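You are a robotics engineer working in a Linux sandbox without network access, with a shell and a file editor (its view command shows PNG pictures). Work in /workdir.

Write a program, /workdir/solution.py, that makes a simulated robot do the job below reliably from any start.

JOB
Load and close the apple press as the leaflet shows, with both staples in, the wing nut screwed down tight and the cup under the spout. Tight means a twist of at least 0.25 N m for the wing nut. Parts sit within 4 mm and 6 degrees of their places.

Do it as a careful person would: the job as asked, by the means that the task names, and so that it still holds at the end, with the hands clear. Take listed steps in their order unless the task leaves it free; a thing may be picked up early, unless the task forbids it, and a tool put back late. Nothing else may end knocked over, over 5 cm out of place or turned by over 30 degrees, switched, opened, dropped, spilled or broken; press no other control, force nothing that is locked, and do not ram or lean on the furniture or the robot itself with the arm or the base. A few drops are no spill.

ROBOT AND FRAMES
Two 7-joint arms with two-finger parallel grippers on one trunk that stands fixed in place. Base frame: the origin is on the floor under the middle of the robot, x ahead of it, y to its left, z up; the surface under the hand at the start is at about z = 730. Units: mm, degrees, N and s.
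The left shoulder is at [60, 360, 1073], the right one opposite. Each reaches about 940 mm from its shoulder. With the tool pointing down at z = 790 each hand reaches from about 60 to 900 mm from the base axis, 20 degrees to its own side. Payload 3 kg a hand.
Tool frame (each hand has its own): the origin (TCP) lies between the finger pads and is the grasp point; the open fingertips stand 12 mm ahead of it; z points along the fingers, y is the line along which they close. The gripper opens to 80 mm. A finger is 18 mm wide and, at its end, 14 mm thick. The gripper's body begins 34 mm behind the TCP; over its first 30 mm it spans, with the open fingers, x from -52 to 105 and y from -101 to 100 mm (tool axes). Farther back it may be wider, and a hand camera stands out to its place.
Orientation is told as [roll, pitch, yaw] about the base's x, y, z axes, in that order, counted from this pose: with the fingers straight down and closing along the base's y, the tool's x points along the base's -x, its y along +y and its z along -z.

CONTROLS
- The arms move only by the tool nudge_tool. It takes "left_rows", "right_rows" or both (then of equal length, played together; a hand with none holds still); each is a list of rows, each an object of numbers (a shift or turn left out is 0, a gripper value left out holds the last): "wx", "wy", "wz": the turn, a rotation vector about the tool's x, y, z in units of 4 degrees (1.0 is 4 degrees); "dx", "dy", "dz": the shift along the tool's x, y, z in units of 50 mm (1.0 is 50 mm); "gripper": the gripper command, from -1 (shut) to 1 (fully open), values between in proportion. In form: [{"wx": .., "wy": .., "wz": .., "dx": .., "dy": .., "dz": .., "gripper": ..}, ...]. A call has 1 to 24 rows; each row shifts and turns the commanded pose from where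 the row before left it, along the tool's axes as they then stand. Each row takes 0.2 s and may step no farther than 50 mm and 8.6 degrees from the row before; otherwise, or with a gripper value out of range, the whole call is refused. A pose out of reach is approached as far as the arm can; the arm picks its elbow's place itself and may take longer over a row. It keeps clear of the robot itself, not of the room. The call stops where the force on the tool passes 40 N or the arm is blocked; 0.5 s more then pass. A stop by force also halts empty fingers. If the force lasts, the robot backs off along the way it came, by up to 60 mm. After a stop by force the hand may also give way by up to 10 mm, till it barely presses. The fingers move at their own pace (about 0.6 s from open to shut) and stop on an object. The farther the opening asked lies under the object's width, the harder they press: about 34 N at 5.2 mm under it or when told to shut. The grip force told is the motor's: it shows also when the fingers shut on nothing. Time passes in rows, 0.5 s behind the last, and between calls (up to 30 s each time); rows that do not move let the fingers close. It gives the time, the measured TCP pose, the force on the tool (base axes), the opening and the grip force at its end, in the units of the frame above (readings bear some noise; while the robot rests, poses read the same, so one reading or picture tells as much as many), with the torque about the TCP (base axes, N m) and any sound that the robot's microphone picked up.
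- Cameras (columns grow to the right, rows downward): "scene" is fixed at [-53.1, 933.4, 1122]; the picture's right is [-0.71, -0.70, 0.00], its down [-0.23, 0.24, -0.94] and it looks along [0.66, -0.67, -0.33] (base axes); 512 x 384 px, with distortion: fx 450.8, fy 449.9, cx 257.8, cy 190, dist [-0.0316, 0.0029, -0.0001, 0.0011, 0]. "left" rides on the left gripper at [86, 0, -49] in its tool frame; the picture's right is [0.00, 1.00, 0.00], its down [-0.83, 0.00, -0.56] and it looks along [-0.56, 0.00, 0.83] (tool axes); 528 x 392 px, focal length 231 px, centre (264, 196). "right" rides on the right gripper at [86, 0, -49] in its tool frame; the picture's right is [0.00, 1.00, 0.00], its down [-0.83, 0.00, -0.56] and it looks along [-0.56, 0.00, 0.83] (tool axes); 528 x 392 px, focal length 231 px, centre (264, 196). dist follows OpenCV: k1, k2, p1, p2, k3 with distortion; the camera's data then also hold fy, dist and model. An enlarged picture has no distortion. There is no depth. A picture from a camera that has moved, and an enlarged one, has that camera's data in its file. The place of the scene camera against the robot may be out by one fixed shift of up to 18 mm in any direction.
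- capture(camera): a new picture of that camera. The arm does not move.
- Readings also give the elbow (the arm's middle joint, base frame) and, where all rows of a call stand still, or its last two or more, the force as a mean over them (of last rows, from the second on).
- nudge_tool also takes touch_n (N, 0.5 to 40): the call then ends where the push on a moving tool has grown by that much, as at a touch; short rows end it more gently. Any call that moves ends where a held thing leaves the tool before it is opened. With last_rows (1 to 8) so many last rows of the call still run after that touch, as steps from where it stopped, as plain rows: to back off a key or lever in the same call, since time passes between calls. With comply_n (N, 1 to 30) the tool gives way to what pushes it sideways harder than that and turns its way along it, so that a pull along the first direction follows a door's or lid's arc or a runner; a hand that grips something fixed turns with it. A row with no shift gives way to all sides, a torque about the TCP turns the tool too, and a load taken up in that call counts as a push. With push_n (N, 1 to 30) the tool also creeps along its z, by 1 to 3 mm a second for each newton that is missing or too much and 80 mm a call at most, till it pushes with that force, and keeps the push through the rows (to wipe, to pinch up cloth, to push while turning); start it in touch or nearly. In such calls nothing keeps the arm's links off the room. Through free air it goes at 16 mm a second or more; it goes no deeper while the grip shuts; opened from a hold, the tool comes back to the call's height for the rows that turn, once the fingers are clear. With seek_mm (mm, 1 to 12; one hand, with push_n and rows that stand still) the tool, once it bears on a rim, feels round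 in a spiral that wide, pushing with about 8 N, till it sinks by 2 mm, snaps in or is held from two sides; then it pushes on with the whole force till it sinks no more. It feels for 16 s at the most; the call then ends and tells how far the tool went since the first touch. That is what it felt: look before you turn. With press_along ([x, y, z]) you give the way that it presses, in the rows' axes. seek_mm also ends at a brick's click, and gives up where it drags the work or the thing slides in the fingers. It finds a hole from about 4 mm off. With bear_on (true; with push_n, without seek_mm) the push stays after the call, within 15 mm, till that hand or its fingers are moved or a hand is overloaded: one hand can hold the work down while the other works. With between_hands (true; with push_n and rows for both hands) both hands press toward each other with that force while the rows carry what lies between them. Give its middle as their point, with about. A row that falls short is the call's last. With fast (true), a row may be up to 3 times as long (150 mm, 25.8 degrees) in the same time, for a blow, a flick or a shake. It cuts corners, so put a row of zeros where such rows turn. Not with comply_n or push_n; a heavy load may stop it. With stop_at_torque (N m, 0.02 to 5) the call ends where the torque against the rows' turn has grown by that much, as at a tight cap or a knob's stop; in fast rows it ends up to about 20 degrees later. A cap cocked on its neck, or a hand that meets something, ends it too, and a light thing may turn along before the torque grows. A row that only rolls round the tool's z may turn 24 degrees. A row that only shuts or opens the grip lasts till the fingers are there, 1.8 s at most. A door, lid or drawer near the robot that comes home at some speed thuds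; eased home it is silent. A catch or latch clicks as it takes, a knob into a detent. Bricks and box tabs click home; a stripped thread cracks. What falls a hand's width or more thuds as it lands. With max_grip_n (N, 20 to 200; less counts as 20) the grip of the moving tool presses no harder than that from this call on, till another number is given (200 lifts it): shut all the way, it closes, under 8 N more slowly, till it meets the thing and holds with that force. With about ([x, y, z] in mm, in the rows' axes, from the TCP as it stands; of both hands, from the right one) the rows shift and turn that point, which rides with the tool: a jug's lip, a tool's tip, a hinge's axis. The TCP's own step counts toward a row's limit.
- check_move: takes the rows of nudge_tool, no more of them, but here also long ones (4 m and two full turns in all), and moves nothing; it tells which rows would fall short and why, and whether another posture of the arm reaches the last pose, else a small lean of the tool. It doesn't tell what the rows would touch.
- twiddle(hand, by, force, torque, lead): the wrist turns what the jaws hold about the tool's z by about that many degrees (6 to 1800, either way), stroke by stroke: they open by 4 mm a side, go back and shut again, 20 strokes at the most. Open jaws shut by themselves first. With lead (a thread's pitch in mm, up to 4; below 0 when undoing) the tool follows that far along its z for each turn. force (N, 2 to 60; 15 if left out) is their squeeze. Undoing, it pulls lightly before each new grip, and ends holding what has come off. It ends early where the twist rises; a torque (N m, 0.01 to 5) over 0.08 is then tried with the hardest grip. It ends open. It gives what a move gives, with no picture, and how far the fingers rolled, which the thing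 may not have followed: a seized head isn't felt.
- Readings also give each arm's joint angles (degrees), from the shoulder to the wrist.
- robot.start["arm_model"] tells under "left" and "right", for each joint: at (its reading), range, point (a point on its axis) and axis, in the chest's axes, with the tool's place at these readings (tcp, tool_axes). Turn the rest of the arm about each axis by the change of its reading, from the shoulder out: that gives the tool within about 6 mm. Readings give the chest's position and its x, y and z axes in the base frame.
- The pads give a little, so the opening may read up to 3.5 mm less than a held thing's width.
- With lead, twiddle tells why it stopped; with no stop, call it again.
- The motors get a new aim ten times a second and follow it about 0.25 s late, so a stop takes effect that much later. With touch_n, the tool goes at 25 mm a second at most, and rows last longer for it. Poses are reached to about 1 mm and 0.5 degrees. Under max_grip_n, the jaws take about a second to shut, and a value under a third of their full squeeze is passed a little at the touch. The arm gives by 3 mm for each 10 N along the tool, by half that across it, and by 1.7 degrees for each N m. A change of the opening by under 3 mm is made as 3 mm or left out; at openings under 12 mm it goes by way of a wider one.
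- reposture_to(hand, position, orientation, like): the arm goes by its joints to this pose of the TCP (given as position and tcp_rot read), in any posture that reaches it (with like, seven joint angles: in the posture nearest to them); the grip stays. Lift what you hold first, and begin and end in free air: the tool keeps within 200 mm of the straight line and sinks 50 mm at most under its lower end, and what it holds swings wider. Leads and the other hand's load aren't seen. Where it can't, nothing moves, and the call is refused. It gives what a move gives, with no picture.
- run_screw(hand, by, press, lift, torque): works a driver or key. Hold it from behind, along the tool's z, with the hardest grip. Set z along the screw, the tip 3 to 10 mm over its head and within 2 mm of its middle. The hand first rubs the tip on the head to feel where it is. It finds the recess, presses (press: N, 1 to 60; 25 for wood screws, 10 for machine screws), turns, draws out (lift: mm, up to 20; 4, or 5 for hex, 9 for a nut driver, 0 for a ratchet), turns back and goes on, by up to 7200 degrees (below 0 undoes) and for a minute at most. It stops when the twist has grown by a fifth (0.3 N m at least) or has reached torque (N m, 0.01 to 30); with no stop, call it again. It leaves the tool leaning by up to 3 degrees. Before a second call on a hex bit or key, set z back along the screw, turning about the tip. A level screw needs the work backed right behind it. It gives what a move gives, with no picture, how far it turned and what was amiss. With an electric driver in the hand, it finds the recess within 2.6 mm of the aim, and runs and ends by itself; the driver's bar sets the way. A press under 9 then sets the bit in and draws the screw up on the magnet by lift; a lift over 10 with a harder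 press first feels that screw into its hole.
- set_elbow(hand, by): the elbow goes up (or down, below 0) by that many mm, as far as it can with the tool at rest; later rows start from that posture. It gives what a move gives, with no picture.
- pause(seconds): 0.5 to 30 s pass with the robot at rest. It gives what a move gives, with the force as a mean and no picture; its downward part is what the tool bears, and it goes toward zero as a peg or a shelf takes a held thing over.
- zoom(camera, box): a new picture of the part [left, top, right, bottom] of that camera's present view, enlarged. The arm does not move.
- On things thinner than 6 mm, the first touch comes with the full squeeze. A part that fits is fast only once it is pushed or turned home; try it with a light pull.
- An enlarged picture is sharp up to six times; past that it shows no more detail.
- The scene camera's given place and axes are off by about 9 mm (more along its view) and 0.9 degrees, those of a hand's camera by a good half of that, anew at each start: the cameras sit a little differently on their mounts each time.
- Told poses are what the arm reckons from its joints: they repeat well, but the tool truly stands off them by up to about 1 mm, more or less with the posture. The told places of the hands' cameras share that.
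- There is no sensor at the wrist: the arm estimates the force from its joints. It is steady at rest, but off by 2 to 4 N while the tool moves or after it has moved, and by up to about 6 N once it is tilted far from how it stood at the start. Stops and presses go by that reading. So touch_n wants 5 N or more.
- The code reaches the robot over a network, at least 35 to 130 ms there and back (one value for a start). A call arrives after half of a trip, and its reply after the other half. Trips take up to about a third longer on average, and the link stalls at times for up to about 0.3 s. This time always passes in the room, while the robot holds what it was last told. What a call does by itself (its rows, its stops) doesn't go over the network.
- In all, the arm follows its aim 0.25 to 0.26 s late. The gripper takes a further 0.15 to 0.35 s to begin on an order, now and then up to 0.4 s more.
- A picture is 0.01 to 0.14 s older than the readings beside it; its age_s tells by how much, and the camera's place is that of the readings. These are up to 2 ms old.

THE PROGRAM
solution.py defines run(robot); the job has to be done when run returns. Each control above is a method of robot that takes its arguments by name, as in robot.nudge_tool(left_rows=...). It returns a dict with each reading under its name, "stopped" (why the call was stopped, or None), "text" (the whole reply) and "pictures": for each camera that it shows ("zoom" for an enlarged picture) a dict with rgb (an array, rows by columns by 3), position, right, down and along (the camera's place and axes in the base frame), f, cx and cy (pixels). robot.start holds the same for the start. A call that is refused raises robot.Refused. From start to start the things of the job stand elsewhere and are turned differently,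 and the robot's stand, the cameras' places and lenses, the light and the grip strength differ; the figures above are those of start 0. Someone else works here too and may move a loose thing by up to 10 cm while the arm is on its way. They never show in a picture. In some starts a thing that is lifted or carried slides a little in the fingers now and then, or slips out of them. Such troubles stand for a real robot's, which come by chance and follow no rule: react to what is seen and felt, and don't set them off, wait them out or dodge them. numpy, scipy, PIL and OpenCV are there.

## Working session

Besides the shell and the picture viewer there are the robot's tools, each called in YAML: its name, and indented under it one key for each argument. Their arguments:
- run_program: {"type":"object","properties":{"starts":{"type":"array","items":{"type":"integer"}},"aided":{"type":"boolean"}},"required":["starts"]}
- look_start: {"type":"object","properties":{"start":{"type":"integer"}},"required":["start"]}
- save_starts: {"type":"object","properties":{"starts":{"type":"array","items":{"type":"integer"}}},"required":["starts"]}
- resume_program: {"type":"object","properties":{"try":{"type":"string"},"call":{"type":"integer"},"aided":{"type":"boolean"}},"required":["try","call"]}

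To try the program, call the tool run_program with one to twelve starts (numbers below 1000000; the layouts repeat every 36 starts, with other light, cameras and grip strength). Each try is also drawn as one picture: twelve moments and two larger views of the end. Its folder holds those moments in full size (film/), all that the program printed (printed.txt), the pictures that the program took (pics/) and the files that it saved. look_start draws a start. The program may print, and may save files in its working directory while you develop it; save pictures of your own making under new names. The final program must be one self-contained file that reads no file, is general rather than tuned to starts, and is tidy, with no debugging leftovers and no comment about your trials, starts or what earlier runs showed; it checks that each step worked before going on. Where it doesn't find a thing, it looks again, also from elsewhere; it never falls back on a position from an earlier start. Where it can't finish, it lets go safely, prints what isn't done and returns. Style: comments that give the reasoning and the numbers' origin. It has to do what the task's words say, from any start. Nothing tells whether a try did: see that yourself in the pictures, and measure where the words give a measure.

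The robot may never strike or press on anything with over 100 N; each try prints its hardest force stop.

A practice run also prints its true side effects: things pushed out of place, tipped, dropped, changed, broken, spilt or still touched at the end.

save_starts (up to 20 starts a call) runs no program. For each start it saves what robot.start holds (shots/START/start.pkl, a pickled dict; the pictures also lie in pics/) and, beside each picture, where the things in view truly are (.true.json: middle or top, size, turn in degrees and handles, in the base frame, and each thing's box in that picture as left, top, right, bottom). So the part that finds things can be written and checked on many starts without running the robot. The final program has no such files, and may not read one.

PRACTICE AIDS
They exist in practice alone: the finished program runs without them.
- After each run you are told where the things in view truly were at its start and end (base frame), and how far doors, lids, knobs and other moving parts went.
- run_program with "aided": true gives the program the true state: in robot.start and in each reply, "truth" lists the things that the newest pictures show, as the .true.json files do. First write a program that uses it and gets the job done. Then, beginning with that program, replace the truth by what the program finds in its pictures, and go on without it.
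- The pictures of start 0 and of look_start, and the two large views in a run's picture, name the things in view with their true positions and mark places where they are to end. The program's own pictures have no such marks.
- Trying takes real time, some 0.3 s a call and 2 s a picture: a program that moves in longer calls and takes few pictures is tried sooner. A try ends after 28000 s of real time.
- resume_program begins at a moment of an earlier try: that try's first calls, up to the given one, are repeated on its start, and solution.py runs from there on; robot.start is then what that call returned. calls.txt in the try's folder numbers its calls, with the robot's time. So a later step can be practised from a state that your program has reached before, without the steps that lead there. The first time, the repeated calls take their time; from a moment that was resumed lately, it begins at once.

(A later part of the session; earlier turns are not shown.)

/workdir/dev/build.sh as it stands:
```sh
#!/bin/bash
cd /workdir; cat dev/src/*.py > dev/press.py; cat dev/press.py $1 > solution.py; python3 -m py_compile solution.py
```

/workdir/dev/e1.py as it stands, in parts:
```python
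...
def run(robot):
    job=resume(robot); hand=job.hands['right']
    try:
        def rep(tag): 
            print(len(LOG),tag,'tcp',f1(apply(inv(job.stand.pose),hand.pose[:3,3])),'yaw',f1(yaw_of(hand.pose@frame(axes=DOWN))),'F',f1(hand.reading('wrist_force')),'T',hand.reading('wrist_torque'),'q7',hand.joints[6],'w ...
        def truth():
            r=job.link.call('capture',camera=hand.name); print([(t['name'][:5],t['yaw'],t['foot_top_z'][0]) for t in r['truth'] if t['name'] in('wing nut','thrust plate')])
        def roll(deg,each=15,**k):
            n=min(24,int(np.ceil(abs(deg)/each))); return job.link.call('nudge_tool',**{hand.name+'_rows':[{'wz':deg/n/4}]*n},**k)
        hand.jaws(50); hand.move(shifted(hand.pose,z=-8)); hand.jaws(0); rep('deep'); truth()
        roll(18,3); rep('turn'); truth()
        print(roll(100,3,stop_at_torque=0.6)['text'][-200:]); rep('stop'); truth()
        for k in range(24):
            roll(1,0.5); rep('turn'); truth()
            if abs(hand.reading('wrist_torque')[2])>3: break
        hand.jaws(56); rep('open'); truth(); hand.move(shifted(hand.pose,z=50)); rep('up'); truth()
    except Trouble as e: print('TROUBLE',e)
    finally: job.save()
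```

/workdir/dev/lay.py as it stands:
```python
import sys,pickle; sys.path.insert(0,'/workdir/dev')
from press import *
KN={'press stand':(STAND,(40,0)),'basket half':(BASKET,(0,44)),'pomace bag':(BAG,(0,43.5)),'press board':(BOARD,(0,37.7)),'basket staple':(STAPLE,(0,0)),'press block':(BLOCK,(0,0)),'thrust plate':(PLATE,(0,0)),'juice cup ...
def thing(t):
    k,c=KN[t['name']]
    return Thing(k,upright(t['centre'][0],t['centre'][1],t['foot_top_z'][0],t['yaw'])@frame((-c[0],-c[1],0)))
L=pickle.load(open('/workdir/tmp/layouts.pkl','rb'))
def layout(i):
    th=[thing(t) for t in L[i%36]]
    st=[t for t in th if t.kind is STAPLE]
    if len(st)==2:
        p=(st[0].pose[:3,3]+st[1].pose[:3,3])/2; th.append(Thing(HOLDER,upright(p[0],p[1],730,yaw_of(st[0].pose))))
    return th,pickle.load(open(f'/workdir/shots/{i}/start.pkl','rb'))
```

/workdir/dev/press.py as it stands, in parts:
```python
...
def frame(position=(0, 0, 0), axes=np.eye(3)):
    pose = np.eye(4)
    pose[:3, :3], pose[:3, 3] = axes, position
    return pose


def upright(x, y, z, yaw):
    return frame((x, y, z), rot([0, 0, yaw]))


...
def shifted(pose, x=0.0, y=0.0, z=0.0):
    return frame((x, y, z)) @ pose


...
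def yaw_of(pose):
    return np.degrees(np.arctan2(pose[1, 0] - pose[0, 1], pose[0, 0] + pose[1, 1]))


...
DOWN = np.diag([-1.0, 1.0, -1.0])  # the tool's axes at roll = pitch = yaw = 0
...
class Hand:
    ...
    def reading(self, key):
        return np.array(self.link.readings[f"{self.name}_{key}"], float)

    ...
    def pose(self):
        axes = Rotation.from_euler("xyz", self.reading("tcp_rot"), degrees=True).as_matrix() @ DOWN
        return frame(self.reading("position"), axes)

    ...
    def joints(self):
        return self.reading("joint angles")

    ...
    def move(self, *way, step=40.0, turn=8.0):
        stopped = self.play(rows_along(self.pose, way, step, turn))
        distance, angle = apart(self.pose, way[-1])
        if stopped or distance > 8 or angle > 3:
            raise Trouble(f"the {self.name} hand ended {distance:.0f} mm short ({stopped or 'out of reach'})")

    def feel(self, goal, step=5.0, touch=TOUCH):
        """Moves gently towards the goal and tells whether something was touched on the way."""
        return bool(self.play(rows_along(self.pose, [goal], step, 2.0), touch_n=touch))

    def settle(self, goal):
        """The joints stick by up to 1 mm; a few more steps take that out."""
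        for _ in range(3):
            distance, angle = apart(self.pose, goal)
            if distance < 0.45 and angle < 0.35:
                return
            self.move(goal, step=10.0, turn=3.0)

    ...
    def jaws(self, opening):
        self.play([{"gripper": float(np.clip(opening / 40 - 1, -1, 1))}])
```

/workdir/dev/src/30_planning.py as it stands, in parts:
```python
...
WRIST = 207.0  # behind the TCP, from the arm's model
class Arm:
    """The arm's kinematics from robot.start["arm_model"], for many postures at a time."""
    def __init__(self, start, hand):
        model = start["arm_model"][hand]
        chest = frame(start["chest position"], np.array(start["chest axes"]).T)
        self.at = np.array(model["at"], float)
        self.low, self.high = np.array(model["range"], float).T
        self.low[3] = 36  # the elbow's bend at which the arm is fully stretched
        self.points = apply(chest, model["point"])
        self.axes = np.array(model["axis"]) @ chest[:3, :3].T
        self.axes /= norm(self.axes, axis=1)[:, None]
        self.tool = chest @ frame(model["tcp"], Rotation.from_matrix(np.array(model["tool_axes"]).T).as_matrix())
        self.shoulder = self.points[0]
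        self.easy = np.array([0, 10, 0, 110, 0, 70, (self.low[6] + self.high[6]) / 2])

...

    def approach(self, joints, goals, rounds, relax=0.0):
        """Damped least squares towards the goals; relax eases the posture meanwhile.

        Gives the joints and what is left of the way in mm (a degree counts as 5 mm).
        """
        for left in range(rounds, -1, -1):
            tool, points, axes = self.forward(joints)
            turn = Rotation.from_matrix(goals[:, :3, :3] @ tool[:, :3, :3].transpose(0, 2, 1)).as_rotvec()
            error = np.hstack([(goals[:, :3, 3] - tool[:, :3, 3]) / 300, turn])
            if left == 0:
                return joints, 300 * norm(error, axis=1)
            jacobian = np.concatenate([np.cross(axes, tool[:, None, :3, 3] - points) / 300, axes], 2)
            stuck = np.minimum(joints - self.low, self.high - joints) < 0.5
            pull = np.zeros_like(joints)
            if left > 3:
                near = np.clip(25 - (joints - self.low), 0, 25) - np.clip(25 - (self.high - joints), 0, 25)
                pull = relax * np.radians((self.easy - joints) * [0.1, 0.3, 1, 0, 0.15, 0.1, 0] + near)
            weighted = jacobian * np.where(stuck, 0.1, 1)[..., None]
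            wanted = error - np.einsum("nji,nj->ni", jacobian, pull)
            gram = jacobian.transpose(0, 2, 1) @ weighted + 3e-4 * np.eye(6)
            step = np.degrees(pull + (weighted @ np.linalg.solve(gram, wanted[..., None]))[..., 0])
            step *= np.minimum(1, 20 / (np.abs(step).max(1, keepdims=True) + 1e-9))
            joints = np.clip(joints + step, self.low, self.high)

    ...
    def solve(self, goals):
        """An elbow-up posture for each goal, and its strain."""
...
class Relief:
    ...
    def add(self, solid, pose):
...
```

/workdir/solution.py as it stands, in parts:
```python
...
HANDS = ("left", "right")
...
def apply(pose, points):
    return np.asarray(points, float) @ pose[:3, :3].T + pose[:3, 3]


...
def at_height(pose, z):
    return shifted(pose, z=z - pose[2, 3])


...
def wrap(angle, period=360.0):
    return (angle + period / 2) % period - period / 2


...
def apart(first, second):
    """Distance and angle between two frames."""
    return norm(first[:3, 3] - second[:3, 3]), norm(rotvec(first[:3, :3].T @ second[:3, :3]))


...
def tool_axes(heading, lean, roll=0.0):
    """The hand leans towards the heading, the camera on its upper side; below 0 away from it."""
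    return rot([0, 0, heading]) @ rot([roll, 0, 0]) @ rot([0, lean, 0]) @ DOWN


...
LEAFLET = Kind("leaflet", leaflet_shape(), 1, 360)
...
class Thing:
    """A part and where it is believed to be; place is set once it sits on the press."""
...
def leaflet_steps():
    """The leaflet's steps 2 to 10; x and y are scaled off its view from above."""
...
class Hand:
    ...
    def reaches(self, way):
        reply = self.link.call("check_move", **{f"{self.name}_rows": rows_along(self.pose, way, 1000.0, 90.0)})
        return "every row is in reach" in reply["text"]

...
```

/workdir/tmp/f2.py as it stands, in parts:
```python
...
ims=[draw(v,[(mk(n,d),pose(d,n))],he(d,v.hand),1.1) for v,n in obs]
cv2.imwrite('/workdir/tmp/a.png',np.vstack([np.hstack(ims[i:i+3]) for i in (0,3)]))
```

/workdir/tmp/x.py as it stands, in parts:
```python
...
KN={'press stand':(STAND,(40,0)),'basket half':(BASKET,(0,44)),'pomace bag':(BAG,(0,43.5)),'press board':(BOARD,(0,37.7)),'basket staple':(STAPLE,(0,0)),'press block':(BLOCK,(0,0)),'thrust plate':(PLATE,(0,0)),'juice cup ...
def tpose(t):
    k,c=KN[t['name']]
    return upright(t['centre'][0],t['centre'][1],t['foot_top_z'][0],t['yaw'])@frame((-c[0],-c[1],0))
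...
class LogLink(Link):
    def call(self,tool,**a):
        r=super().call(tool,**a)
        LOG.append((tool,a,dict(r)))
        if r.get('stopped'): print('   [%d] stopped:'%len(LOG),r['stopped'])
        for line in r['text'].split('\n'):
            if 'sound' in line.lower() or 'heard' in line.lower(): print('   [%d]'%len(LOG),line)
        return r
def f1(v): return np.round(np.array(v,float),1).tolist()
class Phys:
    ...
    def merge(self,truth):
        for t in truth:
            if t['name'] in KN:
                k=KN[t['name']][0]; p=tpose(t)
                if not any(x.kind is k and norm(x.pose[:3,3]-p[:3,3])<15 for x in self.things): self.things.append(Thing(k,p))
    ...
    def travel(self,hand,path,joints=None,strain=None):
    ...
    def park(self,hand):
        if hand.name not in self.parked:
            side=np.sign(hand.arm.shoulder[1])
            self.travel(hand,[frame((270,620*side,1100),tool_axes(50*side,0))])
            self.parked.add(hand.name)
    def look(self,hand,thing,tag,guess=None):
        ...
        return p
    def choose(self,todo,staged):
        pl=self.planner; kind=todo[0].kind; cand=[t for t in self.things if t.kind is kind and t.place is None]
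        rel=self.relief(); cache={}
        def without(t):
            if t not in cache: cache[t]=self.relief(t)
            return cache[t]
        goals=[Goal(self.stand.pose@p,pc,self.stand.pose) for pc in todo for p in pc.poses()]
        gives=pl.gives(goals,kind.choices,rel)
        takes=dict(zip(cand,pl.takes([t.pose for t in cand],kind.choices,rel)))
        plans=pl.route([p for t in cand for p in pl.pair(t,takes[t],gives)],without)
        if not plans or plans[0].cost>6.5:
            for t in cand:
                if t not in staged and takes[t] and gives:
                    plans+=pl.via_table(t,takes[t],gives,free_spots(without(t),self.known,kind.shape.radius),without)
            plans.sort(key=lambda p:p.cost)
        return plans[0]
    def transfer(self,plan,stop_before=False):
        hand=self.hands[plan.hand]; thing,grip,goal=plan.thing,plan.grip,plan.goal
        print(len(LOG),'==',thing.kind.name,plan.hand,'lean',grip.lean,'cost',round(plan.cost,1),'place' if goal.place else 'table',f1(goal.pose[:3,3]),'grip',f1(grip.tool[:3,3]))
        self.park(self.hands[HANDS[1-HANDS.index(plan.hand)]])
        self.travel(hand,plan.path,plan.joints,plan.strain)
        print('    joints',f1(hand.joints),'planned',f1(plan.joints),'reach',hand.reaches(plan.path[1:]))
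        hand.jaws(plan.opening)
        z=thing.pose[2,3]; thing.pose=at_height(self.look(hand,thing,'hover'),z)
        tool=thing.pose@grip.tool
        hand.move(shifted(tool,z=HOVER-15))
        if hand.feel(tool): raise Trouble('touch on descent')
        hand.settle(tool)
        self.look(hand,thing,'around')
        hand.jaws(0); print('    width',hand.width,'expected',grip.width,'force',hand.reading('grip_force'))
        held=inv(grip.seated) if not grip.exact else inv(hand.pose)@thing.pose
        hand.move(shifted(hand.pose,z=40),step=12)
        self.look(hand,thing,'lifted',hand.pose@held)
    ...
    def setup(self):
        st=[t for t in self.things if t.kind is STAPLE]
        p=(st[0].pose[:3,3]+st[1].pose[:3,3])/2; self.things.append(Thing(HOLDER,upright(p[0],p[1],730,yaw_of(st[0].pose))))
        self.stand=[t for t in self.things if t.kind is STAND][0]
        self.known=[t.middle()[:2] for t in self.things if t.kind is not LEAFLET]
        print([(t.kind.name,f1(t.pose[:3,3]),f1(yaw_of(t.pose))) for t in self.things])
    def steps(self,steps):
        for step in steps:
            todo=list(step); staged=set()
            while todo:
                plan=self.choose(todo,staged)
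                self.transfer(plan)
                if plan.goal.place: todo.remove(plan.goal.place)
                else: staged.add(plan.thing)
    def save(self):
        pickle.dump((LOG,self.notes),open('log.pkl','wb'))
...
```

resume_program:
  try: "014_start3"
  call: 548
  aided: true

```text
start 3: the program ran to its end; ended at 754 s after 59 calls; force stops 1, the hardest at 40 N; side effects: none; picture: runs/016_start3/film.png
truly, at the start (base frame, mm): press stand middle [405.0, 205.0, 854.0], turned 171.0 degrees; basket half middle [409.0, 539.0, 774.0], turned -81.0 degrees; pomace bag middle [876.0, 292.0, 767.0], turned -150.0 degrees; press board middle [643.0, -98.0, 744.0], turned -99.0 degrees; basket staple middle [677.0, 644.0, 764.0], turned -96.0 degrees; press block middle [385.0, -64.0, 741.0], turned 169.0 degrees; press block middle [671.0, -249.0, 741.0], turned 137.0 degrees; basket half middle [594.0, 468.0, 774.0], turned -115.0 degrees; pomace bag middle [792.0, 487.0, 767.0], turned 94.0 degrees; press board middle [764.0, -52.0, 744.0], turned -88.0 degrees; basket staple middle [615.0, 651.0, 764.0], turned -96.0 degrees; press block middle [625.0, 99.0, 741.0], turned -175.0 degrees; press block middle [385.0, -220.0, 741.0], turned 164.0 degrees; thrust plate middle [551.0, -292.0, 740.0], turned 153.0 degrees; juice cup middle [590.0, 786.0, 752.0], turned 38.0 degrees; wing nut middle [769.0, -270.0, 745.0], turned -82.0 degrees
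truly, at the end (base frame, mm): press stand middle [387.0, 211.0, 854.0], turned 171.0 degrees; basket half middle [435.0, 247.0, 850.0], turned -9.0 degrees; press board middle [423.0, 166.0, 898.0], turned 171.0 degrees; basket staple middle [522.0, 188.0, 880.0], turned 169.0 degrees; press block middle [467.0, 198.0, 907.0], turned 171.0 degrees; press block middle [422.0, 174.0, 929.0], turned 81.0 degrees; basket half middle [421.0, 161.0, 850.0], turned 171.0 degrees; pomace bag middle [434.0, 246.0, 847.0], turned -9.0 degrees; press board middle [433.0, 242.0, 898.0], turned -9.0 degrees; basket staple middle [334.0, 218.0, 880.0], turned 170.0 degrees; press block middle [388.0, 210.0, 907.0], turned 171.0 degrees; press block middle [433.0, 235.0, 929.0], turned -99.0 degrees; thrust plate middle [427.0, 203.0, 950.0], turned 141.0 degrees; juice cup middle [590.0, 786.0, 752.0], turned 38.0 degrees; wing nut middle [427.0, 205.0, 975.0], turned 110.0 degrees
4.7 [('thrus', 141.0, 940.0), ('wing ', 111.0, 960.0)]
29 turn tcp [0.5, 0.4, 253.2] yaw -98.6 F [34.1, -4.0, 11.7] T [0.25 0.14 0.07] q7 118.4 w 34.7 [('thrus', 141.0, 940.0), ('wing ', 110.0, 960.0)]
31 turn tcp [2.2, 1.4, 253.1] yaw -98.7 F [34.1, -7.6, 14.1] T [0.28 0.11 0.06] q7 118.5 w 34.7 [('thrus', 141.0, 940.0), ('wing ', 110.0, 960.0)]
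33 turn tcp [3.5, 1.4, 253.0] yaw -98.5 F [34.3, -10.3, 16.5] T [ 0.21  0.13 -0.02] q7 118.4 w 34.7 [('thrus', 141.0, 940.0), ('wing ', 110.0, 960.0)]
   [35] stopped: stopped in row 2 (right hand): the force on the tool passed its limit at 40 N (the readings are from after the stop); the commanded pose is now the measured one
35 turn tcp [4.1, 1.5, 253.3] yaw -98.3 F [4.2, -1.5, -1.4] T [0.31 0.37 0.02] q7 118.1 w 34.6 [('thrus', 141.0, 940.0), ('wing ', 110.0, 960.0)]
37 turn tcp [4.1, 1.5, 253.3] yaw -98.3 F [6.2, -1.1, -1.8] T [0.31 0.25 0.12] q7 118.1 w 34.6 [('thrus', 141.0, 940.0), ('wing ', 110.0, 960.0)]
39 turn tcp [4.1, 1.5, 253.3] yaw -98.4 F [10.5, -1.9, 0.2] T [0.03 0.38 0.22] q7 118.2 w 34.6 [('thrus', 141.0, 940.0), ('wing ', 110.0, 960.0)]
41 turn tcp [4.1, 1.5, 253.3] yaw -98.5 F [14.2, -4.4, 1.7] T [0.43 0.46 0.05] q7 118.3 w 34.6 [('thrus', 141.0, 940.0), ('wing ', 110.0, 960.0)]
43 turn tcp [4.2, 1.5, 253.3] yaw -98.5 F [19.5, -2.5, 3.4] T [0.39 0.46 0.05] q7 118.3 w 34.6 [('thrus', 141.0, 940.0), ('wing ', 110.0, 960.0)]
45 turn tcp [4.2, 1.5, 253.2] yaw -98.6 F [26.2, -3.2, 4.8] T [0.26 0.44 0.11] q7 118.4 w 34.7 [('thrus', 141.0, 940.0), ('wing ', 110.0, 960.0)]
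47 turn tcp [4.3, 1.6, 253.1] yaw -98.5 F [29.5, -5.8, 6.6] T [0.36 0.34 0.04] q7 118.4 w 34.7 [('thrus', 141.0, 940.0), ('wing ', 110.0, 960.0)]
49 turn tcp [9.6, 0.9, 253.2] yaw -98.5 F [20.8, -9.2, 9.6] T [ 0.59  0.4  -0.05] q7 118.7 w 34.7 [('thrus', 141.0, 940.0), ('wing ', 110.0, 960.0)]
51 turn tcp [9.6, 0.9, 253.2] yaw -98.5 F [27.3, -8.0, 10.9] T [0.47 0.38 0.05] q7 118.7 w 34.7 [('thrus', 141.0, 940.0), ('wing ', 110.0, 960.0)]
53 turn tcp [9.7, 1.0, 253.1] yaw -98.1 F [30.5, -9.8, 11.9] T [ 0.56  0.25 -0.01] q7 118.3 w 34.7 [('thrus', 141.0, 940.0), ('wing ', 110.0, 960.0)]
55 turn tcp [17.1, -1.4, 252.8] yaw -97.8 F [16.2, -6.2, 14.0] T [0.46 0.22 0.01] q7 118.6 w 34.7 [('thrus', 141.0, 940.0), ('wing ', 110.0, 960.0)]
57 open tcp [18.5, -2.2, 253.0] yaw -97.2 F [1.7, 0.7, 0.5] T [ 0.28  0.04 -0.25] q7 118.2 w 56.3 [('thrus', 141.0, 940.0), ('wing ', 110.0, 960.0)]
TROUBLE the right hand ended 34 mm short (out of reach)
```

```bash
cd /workdir; cut -c1-170 runs/016_start3/printed.txt | head -24
```

```text
3 deep tcp [-0.5, -0.7, 252.2] yaw 21.4 F [0.8, 0.7, 2.1] T [-0.22 -0.09  0.18] q7 37.3 w 35.4 [('thrus', 141.0, 940.0), ('wing ', 167.0, 960.0)]
5 turn tcp [-0.5, -0.5, 252.1] yaw 3.6 F [-0.5, -1.8, 0.0] T [ 0.41 -0.19  0.19] q7 54.3 w 35.4 [('thrus', 141.0, 940.0), ('wing ', 149.0, 960.0)]
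 -51.0, 1177.0]
right joints allow a turn about the tool's z of: [0.0, -350.0]
chest position: [-0.3, -0.2, 1073.0]
chest axes: [[1.0, 0.0001, 0.0002], [-0.0001, 1.0, 0.0002], [-0.0002, -0.0002, 1.0]]
7 stop tcp [0.2, 0.6, 253.4] yaw -96.0 F [-1.3, -5.9, 2.7] T [0.19 0.39 0.44] q7 118.0 w 34.2 [('thrus', 141.0, 940.0), ('wing ', 112.0, 960.0)]
9 turn tcp [0.2, 0.4, 253.4] yaw -96.8 F [-0.6, -6.8, 0.7] T [0.23 0.5  0.42] q7 117.9 w 34.6 [('thrus', 141.0, 940.0), ('wing ', 111.0, 960.0)]
11 turn tcp [0.2, 0.2, 253.4] yaw -97.6 F [0.3, -6.5, 1.7] T [0.18 0.37 0.47] q7 117.7 w 34.6 [('thrus', 141.0, 940.0), ('wing ', 111.0, 960.0)]
13 turn tcp [0.2, 0.2, 253.4] yaw -98.0 F [7.2, -3.0, 1.8] T [0.25 0.5  0.36] q7 117.9 w 34.6 [('thrus', 141.0, 940.0), ('wing ', 111.0, 960.0)]
15 turn tcp [0.2, 0.2, 253.4] yaw -98.2 F [7.0, -2.0, 1.1] T [0.18 0.09 0.28] q7 117.9 w 34.6 [('thrus', 141.0, 940.0), ('wing ', 111.0, 960.0)]
17 turn tcp [0.2, 0.2, 253.4] yaw -98.2 F [7.6, -1.6, 0.5] T [-0.06  0.28  0.28] q7 117.9 w 34.6 [('thrus', 141.0, 940.0), ('wing ', 111.0, 960.0)]
19 turn tcp [0.2, 0.2, 253.4] yaw -98.3 F [15.1, 0.9, 2.9] T [-0.06  0.35  0.24] q7 118.0 w 34.6 [('thrus', 141.0, 940.0), ('wing ', 111.0, 960.0)]
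21 turn tcp [0.2, 0.1, 253.3] yaw -98.4 F [18.9, -0.9, 4.3] T [0.04 0.44 0.27] q7 118.1 w 34.6 [('thrus', 141.0, 940.0), ('wing ', 111.0, 960.0)]
23 turn tcp [0.2, 0.1, 253.3] yaw -98.5 F [22.1, -2.9, 5.8] T [0.33 0.39 0.12] q7 118.2 w 34.6 [('thrus', 141.0, 940.0), ('wing ', 111.0, 960.0)]
25 turn tcp [0.3, 0.1, 253.3] yaw -98.5 F [27.5, -1.1, 7.2] T [0.22 0.39 0.17] q7 118.3 w 34.7 [('thrus', 141.0, 940.0), ('wing ', 111.0, 960.0)]
27 turn tcp [0.3, 0.1, 253.2] yaw -98.7 F [31.2, -2.5, 8.9] T [0.19 0.31 0.18] q7 118.4 w 34.7 [('thrus', 141.0, 940.0), ('wing ', 111.0, 960.0)]
29 turn tcp [0.5, 0.4, 253.2] yaw -98.6 F [34.1, -4.0, 11.7] T [0.25 0.14 0.07] q7 118.4 w 34.7 [('thrus', 141.0, 940.0), ('wing ', 110.0, 960.0)]
31 turn tcp [2.2, 1.4, 253.1] yaw -98.7 F [34.1, -7.6, 14.1] T [0.28 0.11 0.06] q7 118.5 w 34.7 [('thrus', 141.0, 940.0), ('wing ', 110.0, 960.0)]
33 turn tcp [3.5, 1.4, 253.0] yaw -98.5 F [34.3, -10.3, 16.5] T [ 0.21  0.13 -0.02] q7 118.4 w 34.7 [('thrus', 141.0, 940.0), ('wing ', 110.0, 960.0)]
   [35] stopped: stopped in row 2 (right hand): the force on the tool passed its limit at 40 N (the readings are from after the stop); the commanded pose is now the measu
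35 turn tcp [4.1, 1.5, 253.3] yaw -98.3 F [4.2, -1.5, -1.4] T [0.31 0.37 0.02] q7 118.1 w 34.6 [('thrus', 141.0, 940.0), ('wing ', 110.0, 960.0)]
37 turn tcp [4.1, 1.5, 253.3] yaw -98.3 F [6.2, -1.1, -1.8] T [0.31 0.25 0.12] q7 118.1 w 34.6 [('thrus', 141.0, 940.0), ('wing ', 110.0, 960.0)]
39 turn tcp [4.1, 1.5, 253.3] yaw -98.4 F [10.5, -1.9, 0.2] T [0.03 0.38 0.22] q7 118.2 w 34.6 [('thrus', 141.0, 940.0), ('wing ', 110.0, 960.0)]
```

```bash
cd /workdir; python3 - <<'E'
s=open('dev/e1.py').read()
i=s.index("        hand.jaws(50); hand.move"); j=s.index("    except Trouble")
s=s[:i]+'''        down=shifted(hand.pose,z=-8); hand.jaws(56); hand.move(shifted(down,z=30)); roll(-120,20); down=frame(down[:3,3],upright(0,0,0,yaw_of(hand.pose@frame(axes=DOWN)))[:3,:3]@DOWN)
        hand.move(shifted(down,z=30)); print(hand.feel(down)); hand.settle(down); rep('open'); truth(); hand.jaws(0); rep('deep'); truth()
        for k in range(30):
            roll(6,3); rep('turn'); truth()
            if abs(hand.reading('wrist_torque')[2])>2.5 or hand.joints[6]>100 or norm(hand.reading('wrist_force'))>20: break
        hand.jaws(56); rep('open'); truth(); hand.move(shifted(hand.pose,z=50)); rep('up'); truth()
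'''+s[j:]
open('dev/e1.py','w').write(s)
E
cat dev/phys.py tmp/state.py dev/e1.py > tmp/x.py; dev/build.sh tmp/x.py
```

```text
(no output)
```

resume_program:
  try: "014_start3"
  call: 548
  aided: true

```text
start 3: the program ran to its end; ended at 746 s after 54 calls; force stops 0; side effects: none; picture: runs/017_start3/film.png
truly, at the start (base frame, mm): press stand middle [405.0, 205.0, 854.0], turned 171.0 degrees; basket half middle [409.0, 539.0, 774.0], turned -81.0 degrees; pomace bag middle [876.0, 292.0, 767.0], turned -150.0 degrees; press board middle [643.0, -98.0, 744.0], turned -99.0 degrees; basket staple middle [677.0, 644.0, 764.0], turned -96.0 degrees; press block middle [385.0, -64.0, 741.0], turned 169.0 degrees; press block middle [671.0, -249.0, 741.0], turned 137.0 degrees; basket half middle [594.0, 468.0, 774.0], turned -115.0 degrees; pomace bag middle [792.0, 487.0, 767.0], turned 94.0 degrees; press board middle [764.0, -52.0, 744.0], turned -88.0 degrees; basket staple middle [615.0, 651.0, 764.0], turned -96.0 degrees; press block middle [625.0, 99.0, 741.0], turned -175.0 degrees; press block middle [385.0, -220.0, 741.0], turned 164.0 degrees; thrust plate middle [551.0, -292.0, 740.0], turned 153.0 degrees; juice cup middle [590.0, 786.0, 752.0], turned 38.0 degrees; wing nut middle [769.0, -270.0, 745.0], turned -82.0 degrees
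truly, at the end (base frame, mm): press stand middle [405.0, 205.0, 854.0], turned 171.0 degrees; basket half middle [452.0, 242.0, 850.0], turned -9.0 degrees; pomace bag middle [438.0, 158.0, 847.0], turned 171.0 degrees; press board middle [440.0, 161.0, 898.0], turned 171.0 degrees; basket staple middle [539.0, 183.0, 880.0], turned 169.0 degrees; press block middle [440.0, 169.0, 929.0], turned 81.0 degrees; basket half middle [438.0, 155.0, 850.0], turned 171.0 degrees; pomace bag middle [451.0, 241.0, 847.0], turned -8.0 degrees; press board middle [450.0, 236.0, 898.0], turned -9.0 degrees; basket staple middle [351.0, 212.0, 880.0], turned 170.0 degrees; press block middle [406.0, 204.0, 907.0], turned 172.0 degrees; press block middle [450.0, 229.0, 929.0], turned -99.0 degrees; thrust plate middle [444.0, 198.0, 949.0], turned 141.0 degrees; juice cup middle [590.0, 786.0, 752.0], turned 38.0 degrees; wing nut middle [444.0, 199.0, 974.0], turned 72.0 degrees
130.0, 960.0)]
21 turn tcp [0.1, 0.2, 251.8] yaw 100.3 F [-0.8, -1.3, 1.9] T [0.14 0.36 0.52] q7 -38.0 w 33.8 [('thrus', 141.0, 940.0), ('wing ', 125.0, 960.0)]
23 turn tcp [0.2, 0.2, 251.8] yaw 94.5 F [-2.0, -1.4, 1.4] T [0.05 0.24 0.59] q7 -32.4 w 33.8 [('thrus', 141.0, 940.0), ('wing ', 119.0, 960.0)]
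25 turn tcp [0.3, 0.2, 251.7] yaw 88.7 F [-1.9, -3.2, 1.2] T [-0.12 -0.06  0.49] q7 -26.9 w 33.8 [('thrus', 141.0, 940.0), ('wing ', 113.0, 960.0)]
27 turn tcp [0.3, -0.2, 251.7] yaw 82.6 F [-4.2, -1.1, 0.9] T [-0.06 -0.38  0.52] q7 -21.1 w 34.2 [('thrus', 141.0, 940.0), ('wing ', 110.0, 960.0)]
29 turn tcp [0.4, 0.1, 251.8] yaw 76.5 F [-2.9, -2.4, 0.3] T [ 0.33 -0.13  0.51] q7 -15.3 w 35.2 [('thrus', 141.0, 940.0), ('wing ', 110.0, 960.0)]
31 turn tcp [0.5, 0.1, 251.8] yaw 70.3 F [-4.2, -1.5, 1.2] T [0.   0.09 0.39] q7 -9.4 w 35.8 [('thrus', 141.0, 940.0), ('wing ', 110.0, 960.0)]
33 turn tcp [0.6, 0.1, 251.7] yaw 64.1 F [-2.9, -2.7, 0.6] T [-0.04  0.29  0.4 ] q7 -3.5 w 36.0 [('thrus', 141.0, 940.0), ('wing ', 109.0, 960.0)]
35 turn tcp [0.2, -0.5, 251.8] yaw 59.1 F [-3.8, -0.9, -0.1] T [ 0.12 -0.06  0.96] q7 1.3 w 36.0 [('thrus', 141.0, 940.0), ('wing ', 106.0, 960.0)]
37 turn tcp [0.2, -0.5, 251.8] yaw 53.6 F [-1.7, -2.0, 0.2] T [0.27 0.13 1.14] q7 6.6 w 36.0 [('thrus', 141.0, 940.0), ('wing ', 101.0, 960.0)]
39 turn tcp [0.2, -0.6, 251.8] yaw 47.8 F [-2.9, -2.1, 0.8] T [0.21 0.01 1.32] q7 12.1 w 36.0 [('thrus', 141.0, 939.0), ('wing ', 96.0, 960.0)]
41 turn tcp [0.1, -0.6, 251.8] yaw 42.5 F [-3.0, -2.2, 1.4] T [-0.24 -0.07  1.38] q7 17.2 w 36.0 [('thrus', 141.0, 939.0), ('wing ', 90.0, 960.0)]
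43 turn tcp [0.1, -0.6, 251.8] yaw 37.1 F [-2.6, -2.7, 0.0] T [0.22 0.08 1.95] q7 22.3 w 36.0 [('thrus', 141.0, 939.0), ('wing ', 85.0, 959.0)]
45 turn tcp [0.1, -0.5, 251.8] yaw 31.6 F [-1.1, -3.0, 0.1] T [0.19 0.17 2.33] q7 27.6 w 36.2 [('thrus', 141.0, 939.0), ('wing ', 80.0, 959.0)]
47 turn tcp [0.4, -0.8, 251.9] yaw 26.0 F [-1.8, 0.3, -0.6] T [ 0.44 -0.11  2.39] q7 32.9 w 38.6 [('thrus', 141.0, 939.0), ('wing ', 77.0, 959.0)]
49 turn tcp [0.5, -0.5, 251.9] yaw 20.5 F [-2.8, -1.3, 0.4] T [-0.13 -0.09  2.72] q7 38.2 w 40.0 [('thrus', 141.0, 939.0), ('wing ', 72.0, 959.0)]
51 open tcp [-0.5, -0.2, 251.8] yaw 15.2 F [1.5, 0.2, -0.3] T [ 0.1   0.16 -0.04] q7 43.0 w 56.2 [('thrus', 141.0, 939.0), ('wing ', 72.0, 959.0)]
53 up tcp [-0.2, -0.2, 301.9] yaw 15.3 F [1.0, -0.4, -0.6] T [ 0.    0.08 -0.04] q7 42.7 w 56.2 [('thrus', 141.0, 939.0), ('wing ', 72.0, 959.0)]
```

```bash
cd /workdir; cut -c1-170 runs/017_start3/printed.txt | head -18
```

```text
False
5 open tcp [-0.2, -0.4, 251.9] yaw 141.4 F [-0.7, 0.7, 0.4] T [ 0.09 -0.06  0.04] q7 -76.9 w 56.3 [('thrus', 141.0, 940.0), ('wing ', 166.0, 960.0)]
7 deep tcp [-0.3, -0.2, 252.0] yaw 141.5 F [0.2, 1.3, 0.3] T [-0.02  0.18  0.02] q7 -76.9 w 33.8 [('thrus', 141.0, 940.0), ('wing ', 166.0, 960.0)]
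9 turn tcp [-0.3, -0.2, 252.0] yaw 135.4 F [1.5, 0.6, 1.1] T [ 0.24 -0.08  0.2 ] q7 -71.2 w 33.8 [('thrus', 141.0, 940.0), ('wing ', 160.0, 960.0)]
11 turn tcp [-0.2, -0.1, 251.9] yaw 129.7 F [-0.1, -0.5, 1.8] T [ 0.46 -0.29  0.03] q7 -65.8 w 33.8 [('thrus', 141.0, 940.0), ('wing ', 154.0, 960.0)]
13 turn tcp [-0.2, 0.0, 251.9] yaw 123.5 F [1.9, 0.0, 1.0] T [ 0.42 -0.25  0.17] q7 -59.9 w 33.8 [('thrus', 141.0, 940.0), ('wing ', 148.0, 960.0)]
15 turn tcp [-0.1, 0.0, 251.9] yaw 117.9 F [0.8, 0.5, 1.0] T [0.11 0.06 0.31] q7 -54.6 w 33.8 [('thrus', 141.0, 940.0), ('wing ', 142.0, 960.0)]
17 turn tcp [0.0, 0.0, 251.9] yaw 112.1 F [0.4, -1.1, -0.2] T [ 0.45 -0.49  0.19] q7 -49.1 w 33.8 [('thrus', 141.0, 940.0), ('wing ', 136.0, 960.0)]
19 turn tcp [-0.0, 0.1, 251.8] yaw 106.0 F [1.1, -0.1, 2.2] T [0.   0.45 0.32] q7 -43.4 w 33.8 [('thrus', 141.0, 940.0), ('wing ', 130.0, 960.0)]
21 turn tcp [0.1, 0.2, 251.8] yaw 100.3 F [-0.8, -1.3, 1.9] T [0.14 0.36 0.52] q7 -38.0 w 33.8 [('thrus', 141.0, 940.0), ('wing ', 125.0, 960.0)]
23 turn tcp [0.2, 0.2, 251.8] yaw 94.5 F [-2.0, -1.4, 1.4] T [0.05 0.24 0.59] q7 -32.4 w 33.8 [('thrus', 141.0, 940.0), ('wing ', 119.0, 960.0)]
25 turn tcp [0.3, 0.2, 251.7] yaw 88.7 F [-1.9, -3.2, 1.2] T [-0.12 -0.06  0.49] q7 -26.9 w 33.8 [('thrus', 141.0, 940.0), ('wing ', 113.0, 960.0)]
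27 turn tcp [0.3, -0.2, 251.7] yaw 82.6 F [-4.2, -1.1, 0.9] T [-0.06 -0.38  0.52] q7 -21.1 w 34.2 [('thrus', 141.0, 940.0), ('wing ', 110.0, 960.0)]
29 turn tcp [0.4, 0.1, 251.8] yaw 76.5 F [-2.9, -2.4, 0.3] T [ 0.33 -0.13  0.51] q7 -15.3 w 35.2 [('thrus', 141.0, 940.0), ('wing ', 110.0, 960.0)]
31 turn tcp [0.5, 0.1, 251.8] yaw 70.3 F [-4.2, -1.5, 1.2] T [0.   0.09 0.39] q7 -9.4 w 35.8 [('thrus', 141.0, 940.0), ('wing ', 110.0, 960.0)]
33 turn tcp [0.6, 0.1, 251.7] yaw 64.1 F [-2.9, -2.7, 0.6] T [-0.04  0.29  0.4 ] q7 -3.5 w 36.0 [('thrus', 141.0, 940.0), ('wing ', 109.0, 960.0)]
35 turn tcp [0.2, -0.5, 251.8] yaw 59.1 F [-3.8, -0.9, -0.1] T [ 0.12 -0.06  0.96] q7 1.3 w 36.0 [('thrus', 141.0, 940.0), ('wing ', 106.0, 960.0)]
37 turn tcp [0.2, -0.5, 251.8] yaw 53.6 F [-1.7, -2.0, 0.2] T [0.27 0.13 1.14] q7 6.6 w 36.0 [('thrus', 141.0, 940.0), ('wing ', 101.0, 960.0)]
```

```bash
cd /workdir
cat > dev/logs.py <<'E'
import sys,pickle,glob; sys.path.insert(0,'/workdir/dev')
from lay import *
def load(run):
    return pickle.load(open(glob.glob(f'/workdir/runs/{run}*/log.pkl')[0],'rb'))
def montage(ims,cols,name='/workdir/tmp/a.png',gamma=0.75):
    ims=[(255*(np.asarray(i)[...,::-1]/255.)**gamma).astype(np.uint8) for i in ims]
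    while len(ims)%cols: ims.append(np.zeros_like(ims[0]))
    cv2.imwrite(name,np.vstack([np.hstack(ims[i:i+cols]) for i in range(0,len(ims),cols)]))
def label(im,t):
    im=np.ascontiguousarray(im).copy(); cv2.putText(im,str(t),(3,14),0,0.5,(255,255,0),1); return im
E
python3 - <<'E'
import sys; sys.path.insert(0,'/workdir/dev')
from logs import *
LOG,notes=load('012')
sel=[n for n in notes if n[3] in('bag','basket half','staple') and n[1] in('hover','above','down','left')]
sel=sel[:4]+sel[16:28]
montage([cv2.resize(label(LOG[n[0]-1][2]['pictures'][n[2]]['rgb'],(n[0],n[1])),None,fx=.9,fy=.9,interpolation=cv2.INTER_AREA) for n in sel],4)
E
```

```text
(no output)
```

View /workdir/tmp/a.png

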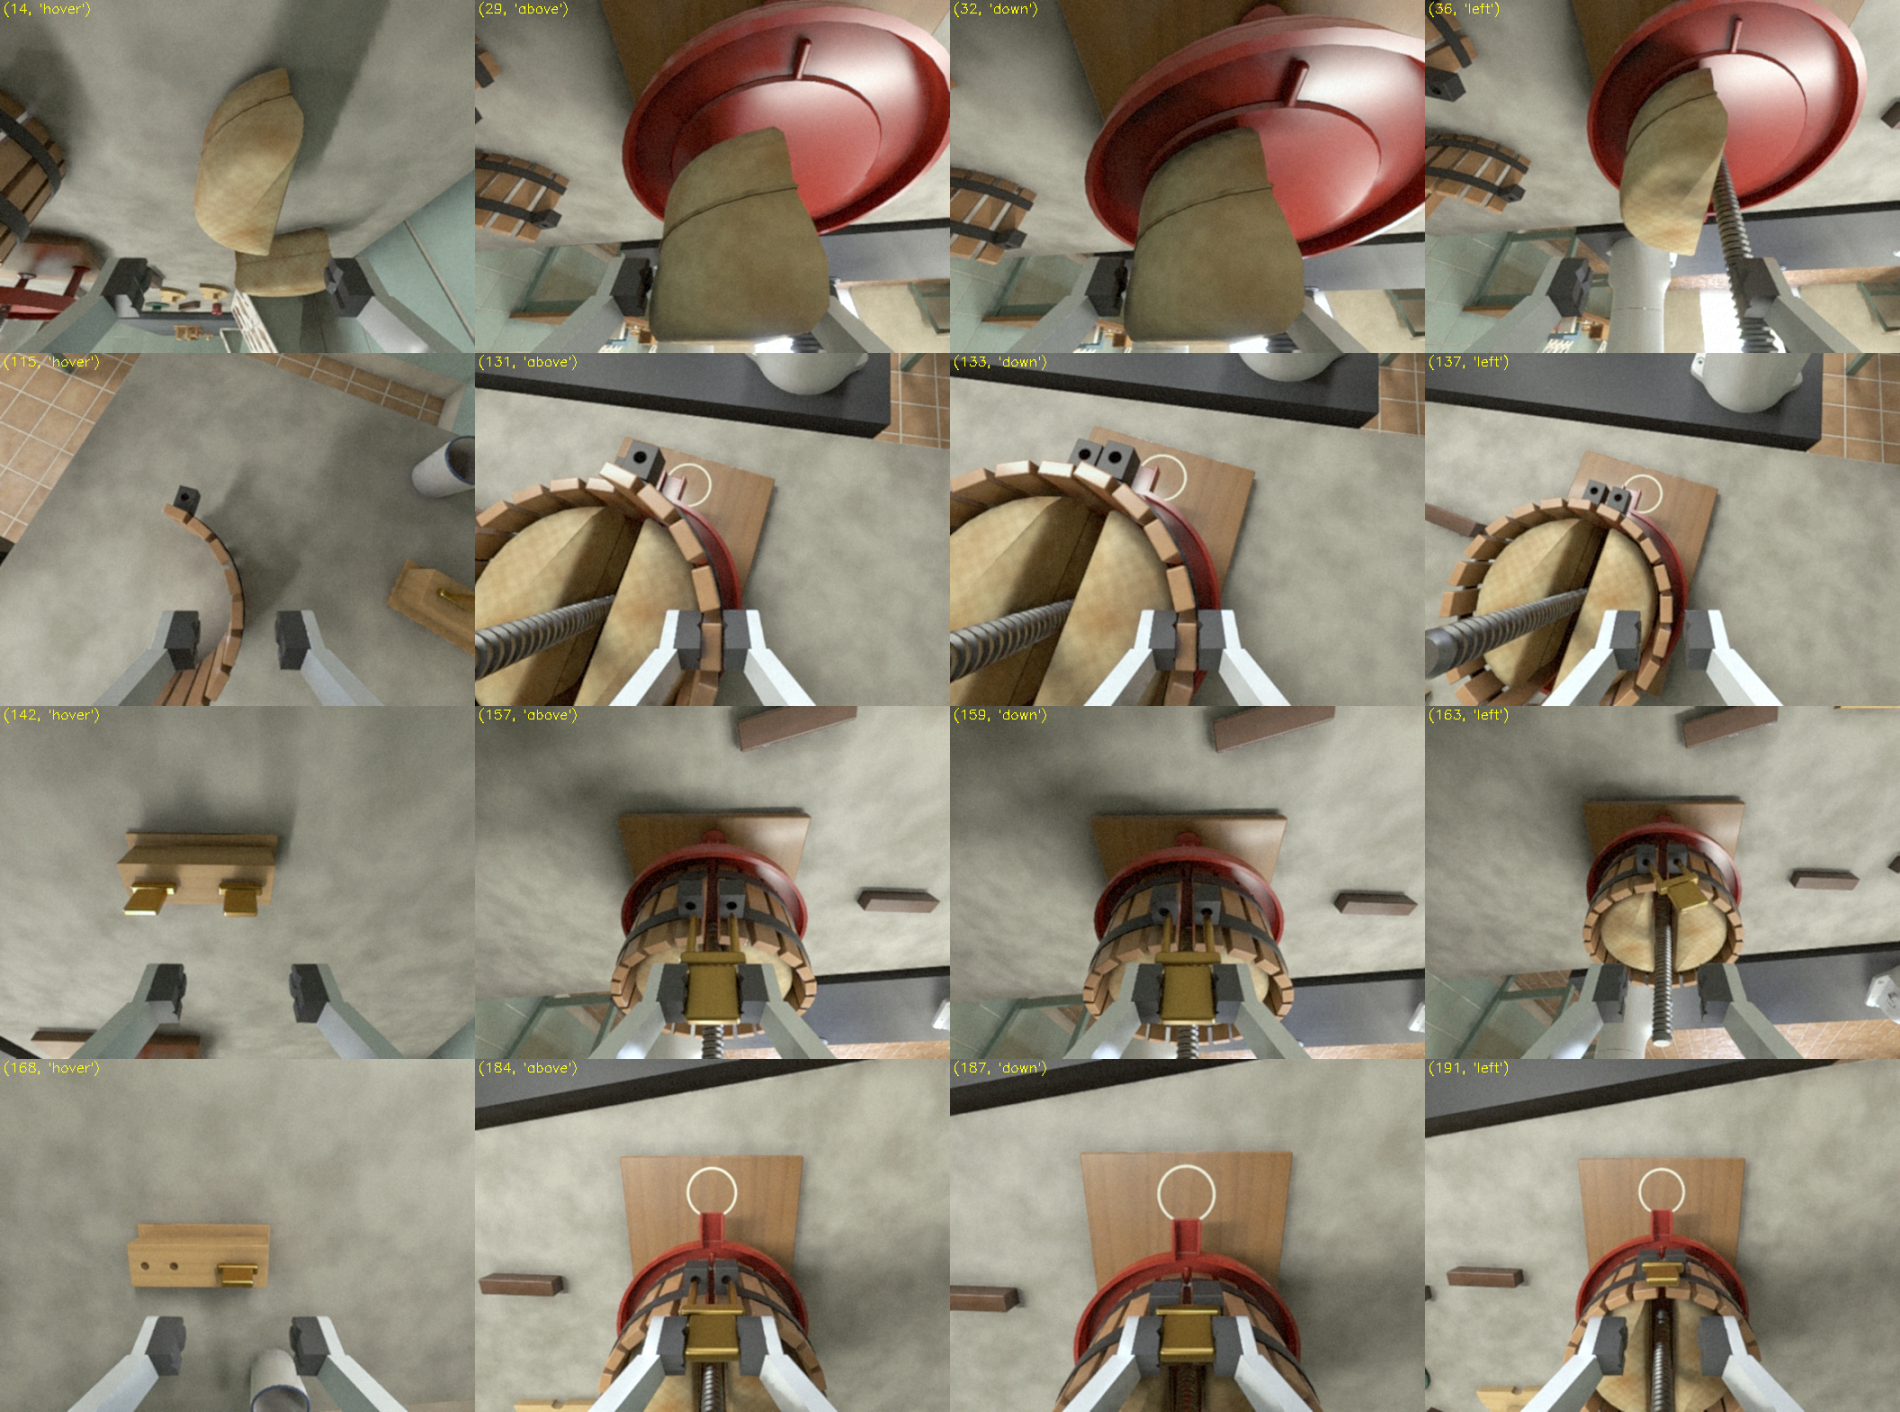

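```bash
cd /workdir; python3 - <<'E'
p='/workdir/dev/src/30_planning.py'
s=open(p).read()
s=s.replace('''        self.easy = np.array''','''        self.columns = np.array([apply(chest, start["arm_model"][side]["point"][0])[:2] for side in HANDS])
        self.easy = np.array''')
s=s.replace('''                return joints, 300 * norm(error, axis=1)
''','''                return joints, np.where(self.clear(goals), 300 * norm(error, axis=1), np.inf)
''')
s=s.replace('''    def approach(self''','''    def clear(self, tools):
        """Whether hand and wrist keep off the columns, 180 mm thick, that the two arms stand on."""
        probes = np.array([[0, 100, -70], [0, -100, -70], [110, 0, -50], [0, 0, -WRIST], [0, 0, -WRIST - 70]])
        points = np.einsum("nij,kj->nki", tools[:, :2, :3], probes) + tools[:, None, :2, 3]
        return (norm(points[:, :, None] - self.columns, axis=3).min(2) > [135, 135, 135, 195, 185]).all(1)

    def approach(self''')
open(p,'w').write(s)
E
cat > dev/e1.py <<'E'
SURVEY={'left':[(680,250,0,0),(640,600,25,0),(430,620,70,20),(450,200,-60,20),(560,400,-160,20)],
        'right':[(680,-300,0,0),(640,-60,25,0),(450,-380,-70,20),(450,-60,60,20),(560,-200,160,20)]}
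def run(robot):
    job=Phys(robot)
    try:
        for name in ('right','left'):
            hand=job.hands[name]; hand.move(at_height(hand.pose,1100))
        job.park(job.hands['left'])
        for name in ('right','left'):
            hand=job.hands[name]
            for x,y,heading,lean in SURVEY[name]:
                job.travel(hand,[frame((x,y,1090),tool_axes(heading,lean))]); r=job.link.call('capture',camera=name); job.merge(r['truth'])
                job.notes.append((len(LOG),'survey',name,None,None,[],hand.pose,hand.width))
            job.park(hand)
        if not any(t.kind is LEAFLET for t in job.things): print('no leaflet truth'); job.things.append(Thing(LEAFLET,upright(917,-100,730,-90)))
        job.setup()
        steps=leaflet_steps(); job.steps(steps[:7]+steps[8:])
        for h in job.hands.values(): job.park(h)
    except (Trouble,IndexError) as e:
        print('TROUBLE',e); print(LOG[-1][2]['text'][-500:])
        for n,h in job.hands.items():
            r=job.link.call('capture',camera=n); print([(t['name'],t['centre'],t['yaw'],t['tilt']) for t in r['truth'] if t['tilt']>3])
    finally: job.save()
E
python3 - <<'E'
s=open('/workdir/dev/phys.py').read()
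s=s.replace("    def choose(self,todo,staged):","    banned=set()\n    def choose(self,todo,staged):")
s=s.replace("        return plans[0]\n","        return [p for p in plans if (p.hand,p.grip,p.thing) not in self.banned][0]\n")
s=s.replace("""'reach',hand.reaches(plan.path[1:]))
""","""'reach',ok:=hand.reaches(plan.path[1:]))
        if not ok:
            print('    UNREACHABLE',LOG[-1][2]['text']); self.banned.add((plan.hand,plan.grip,plan.thing)); return 'again'
""")
s=s.replace("""        z=thing.pose[2,3]; thing.pose=at_height(self.look(hand,thing,'hover'),z)
""","""        z=thing.pose[2,3]; old=thing.pose; thing.pose=at_height(self.look(hand,thing,'hover'),z)
        if apart(old,thing.pose)[0]>5: print('    MOVED',apart(old,thing.pose)); return 'again'
""")
s=s.replace("""                self.transfer(plan)
""","""                if self.transfer(plan)=='again': continue
""")
s=s.replace("""        return p
    banned""","""        if tag in('around','lifted','outside','above','down') and (norm(d[:3,3])>3.5 or t['tilt']>2): print('    SLID?',tag)
        for x in r['truth']:
            if x['name'] in KN and x['name']!='leaflet' and x is not t:
                q=tpose(x); near=min((y for y in self.things if y.kind is KN[x['name']][0]),key=lambda y:norm(y.pose[:3,3]-q[:3,3]))
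                if norm(near.pose[:3,3]-q[:3,3])>6 and near is not thing and near.place is None:
                    print('    OTHER MOVED',x['name'],f1(q[:3,3]-near.pose[:3,3]),f1(wrap(yaw_of(q)-yaw_of(near.pose)))); near.pose=q
        return p
    banned""")
open('/workdir/dev/phys.py','w').write(s)
E
cat dev/phys.py dev/e1.py > tmp/x.py; dev/build.sh tmp/x.py; python3 - <<'E'
import sys; sys.path.insert(0,'dev')
from lay import *
import solution
th,s=layout(3)
for h in HANDS:
    j,st=Arm(s,h).solve([frame((x,y,1090),tool_axes(a,l)) for x,y,a,l in solution.SURVEY[h]]); print(np.round(j),st)
E
```

```text
[[   9.   14.    1.   98.   -0.   69.   10.]
 [ -21.   13.   -2.   98.    0.   68.    2.]
 [ -35.   -7.   -4.  121.   10.   83.   28.]
 [  24.  -12.    3.  128.  -10.   82.  -30.]
 [  -4.  -17.    0.  141.   -9.   38. -157.]] [0.00507161 0.01105583 0.01817121 0.02287047 0.00652116]
[[   5.   12.    0.  100.   -0.   68.    6.]
 [  26.   18.    2.   92.   -1.   70.    3.]
 [  -9.  -22.   -2.  138.   17.   75.   53.]
 [  37.    1.    4.  112.   -7.   86.  -18.]
 [  18.  -12.    2.  134.  -18.   44. -128.]] [0.00254573 0.01711618 0.03732944 0.00509384 0.03481721]
```

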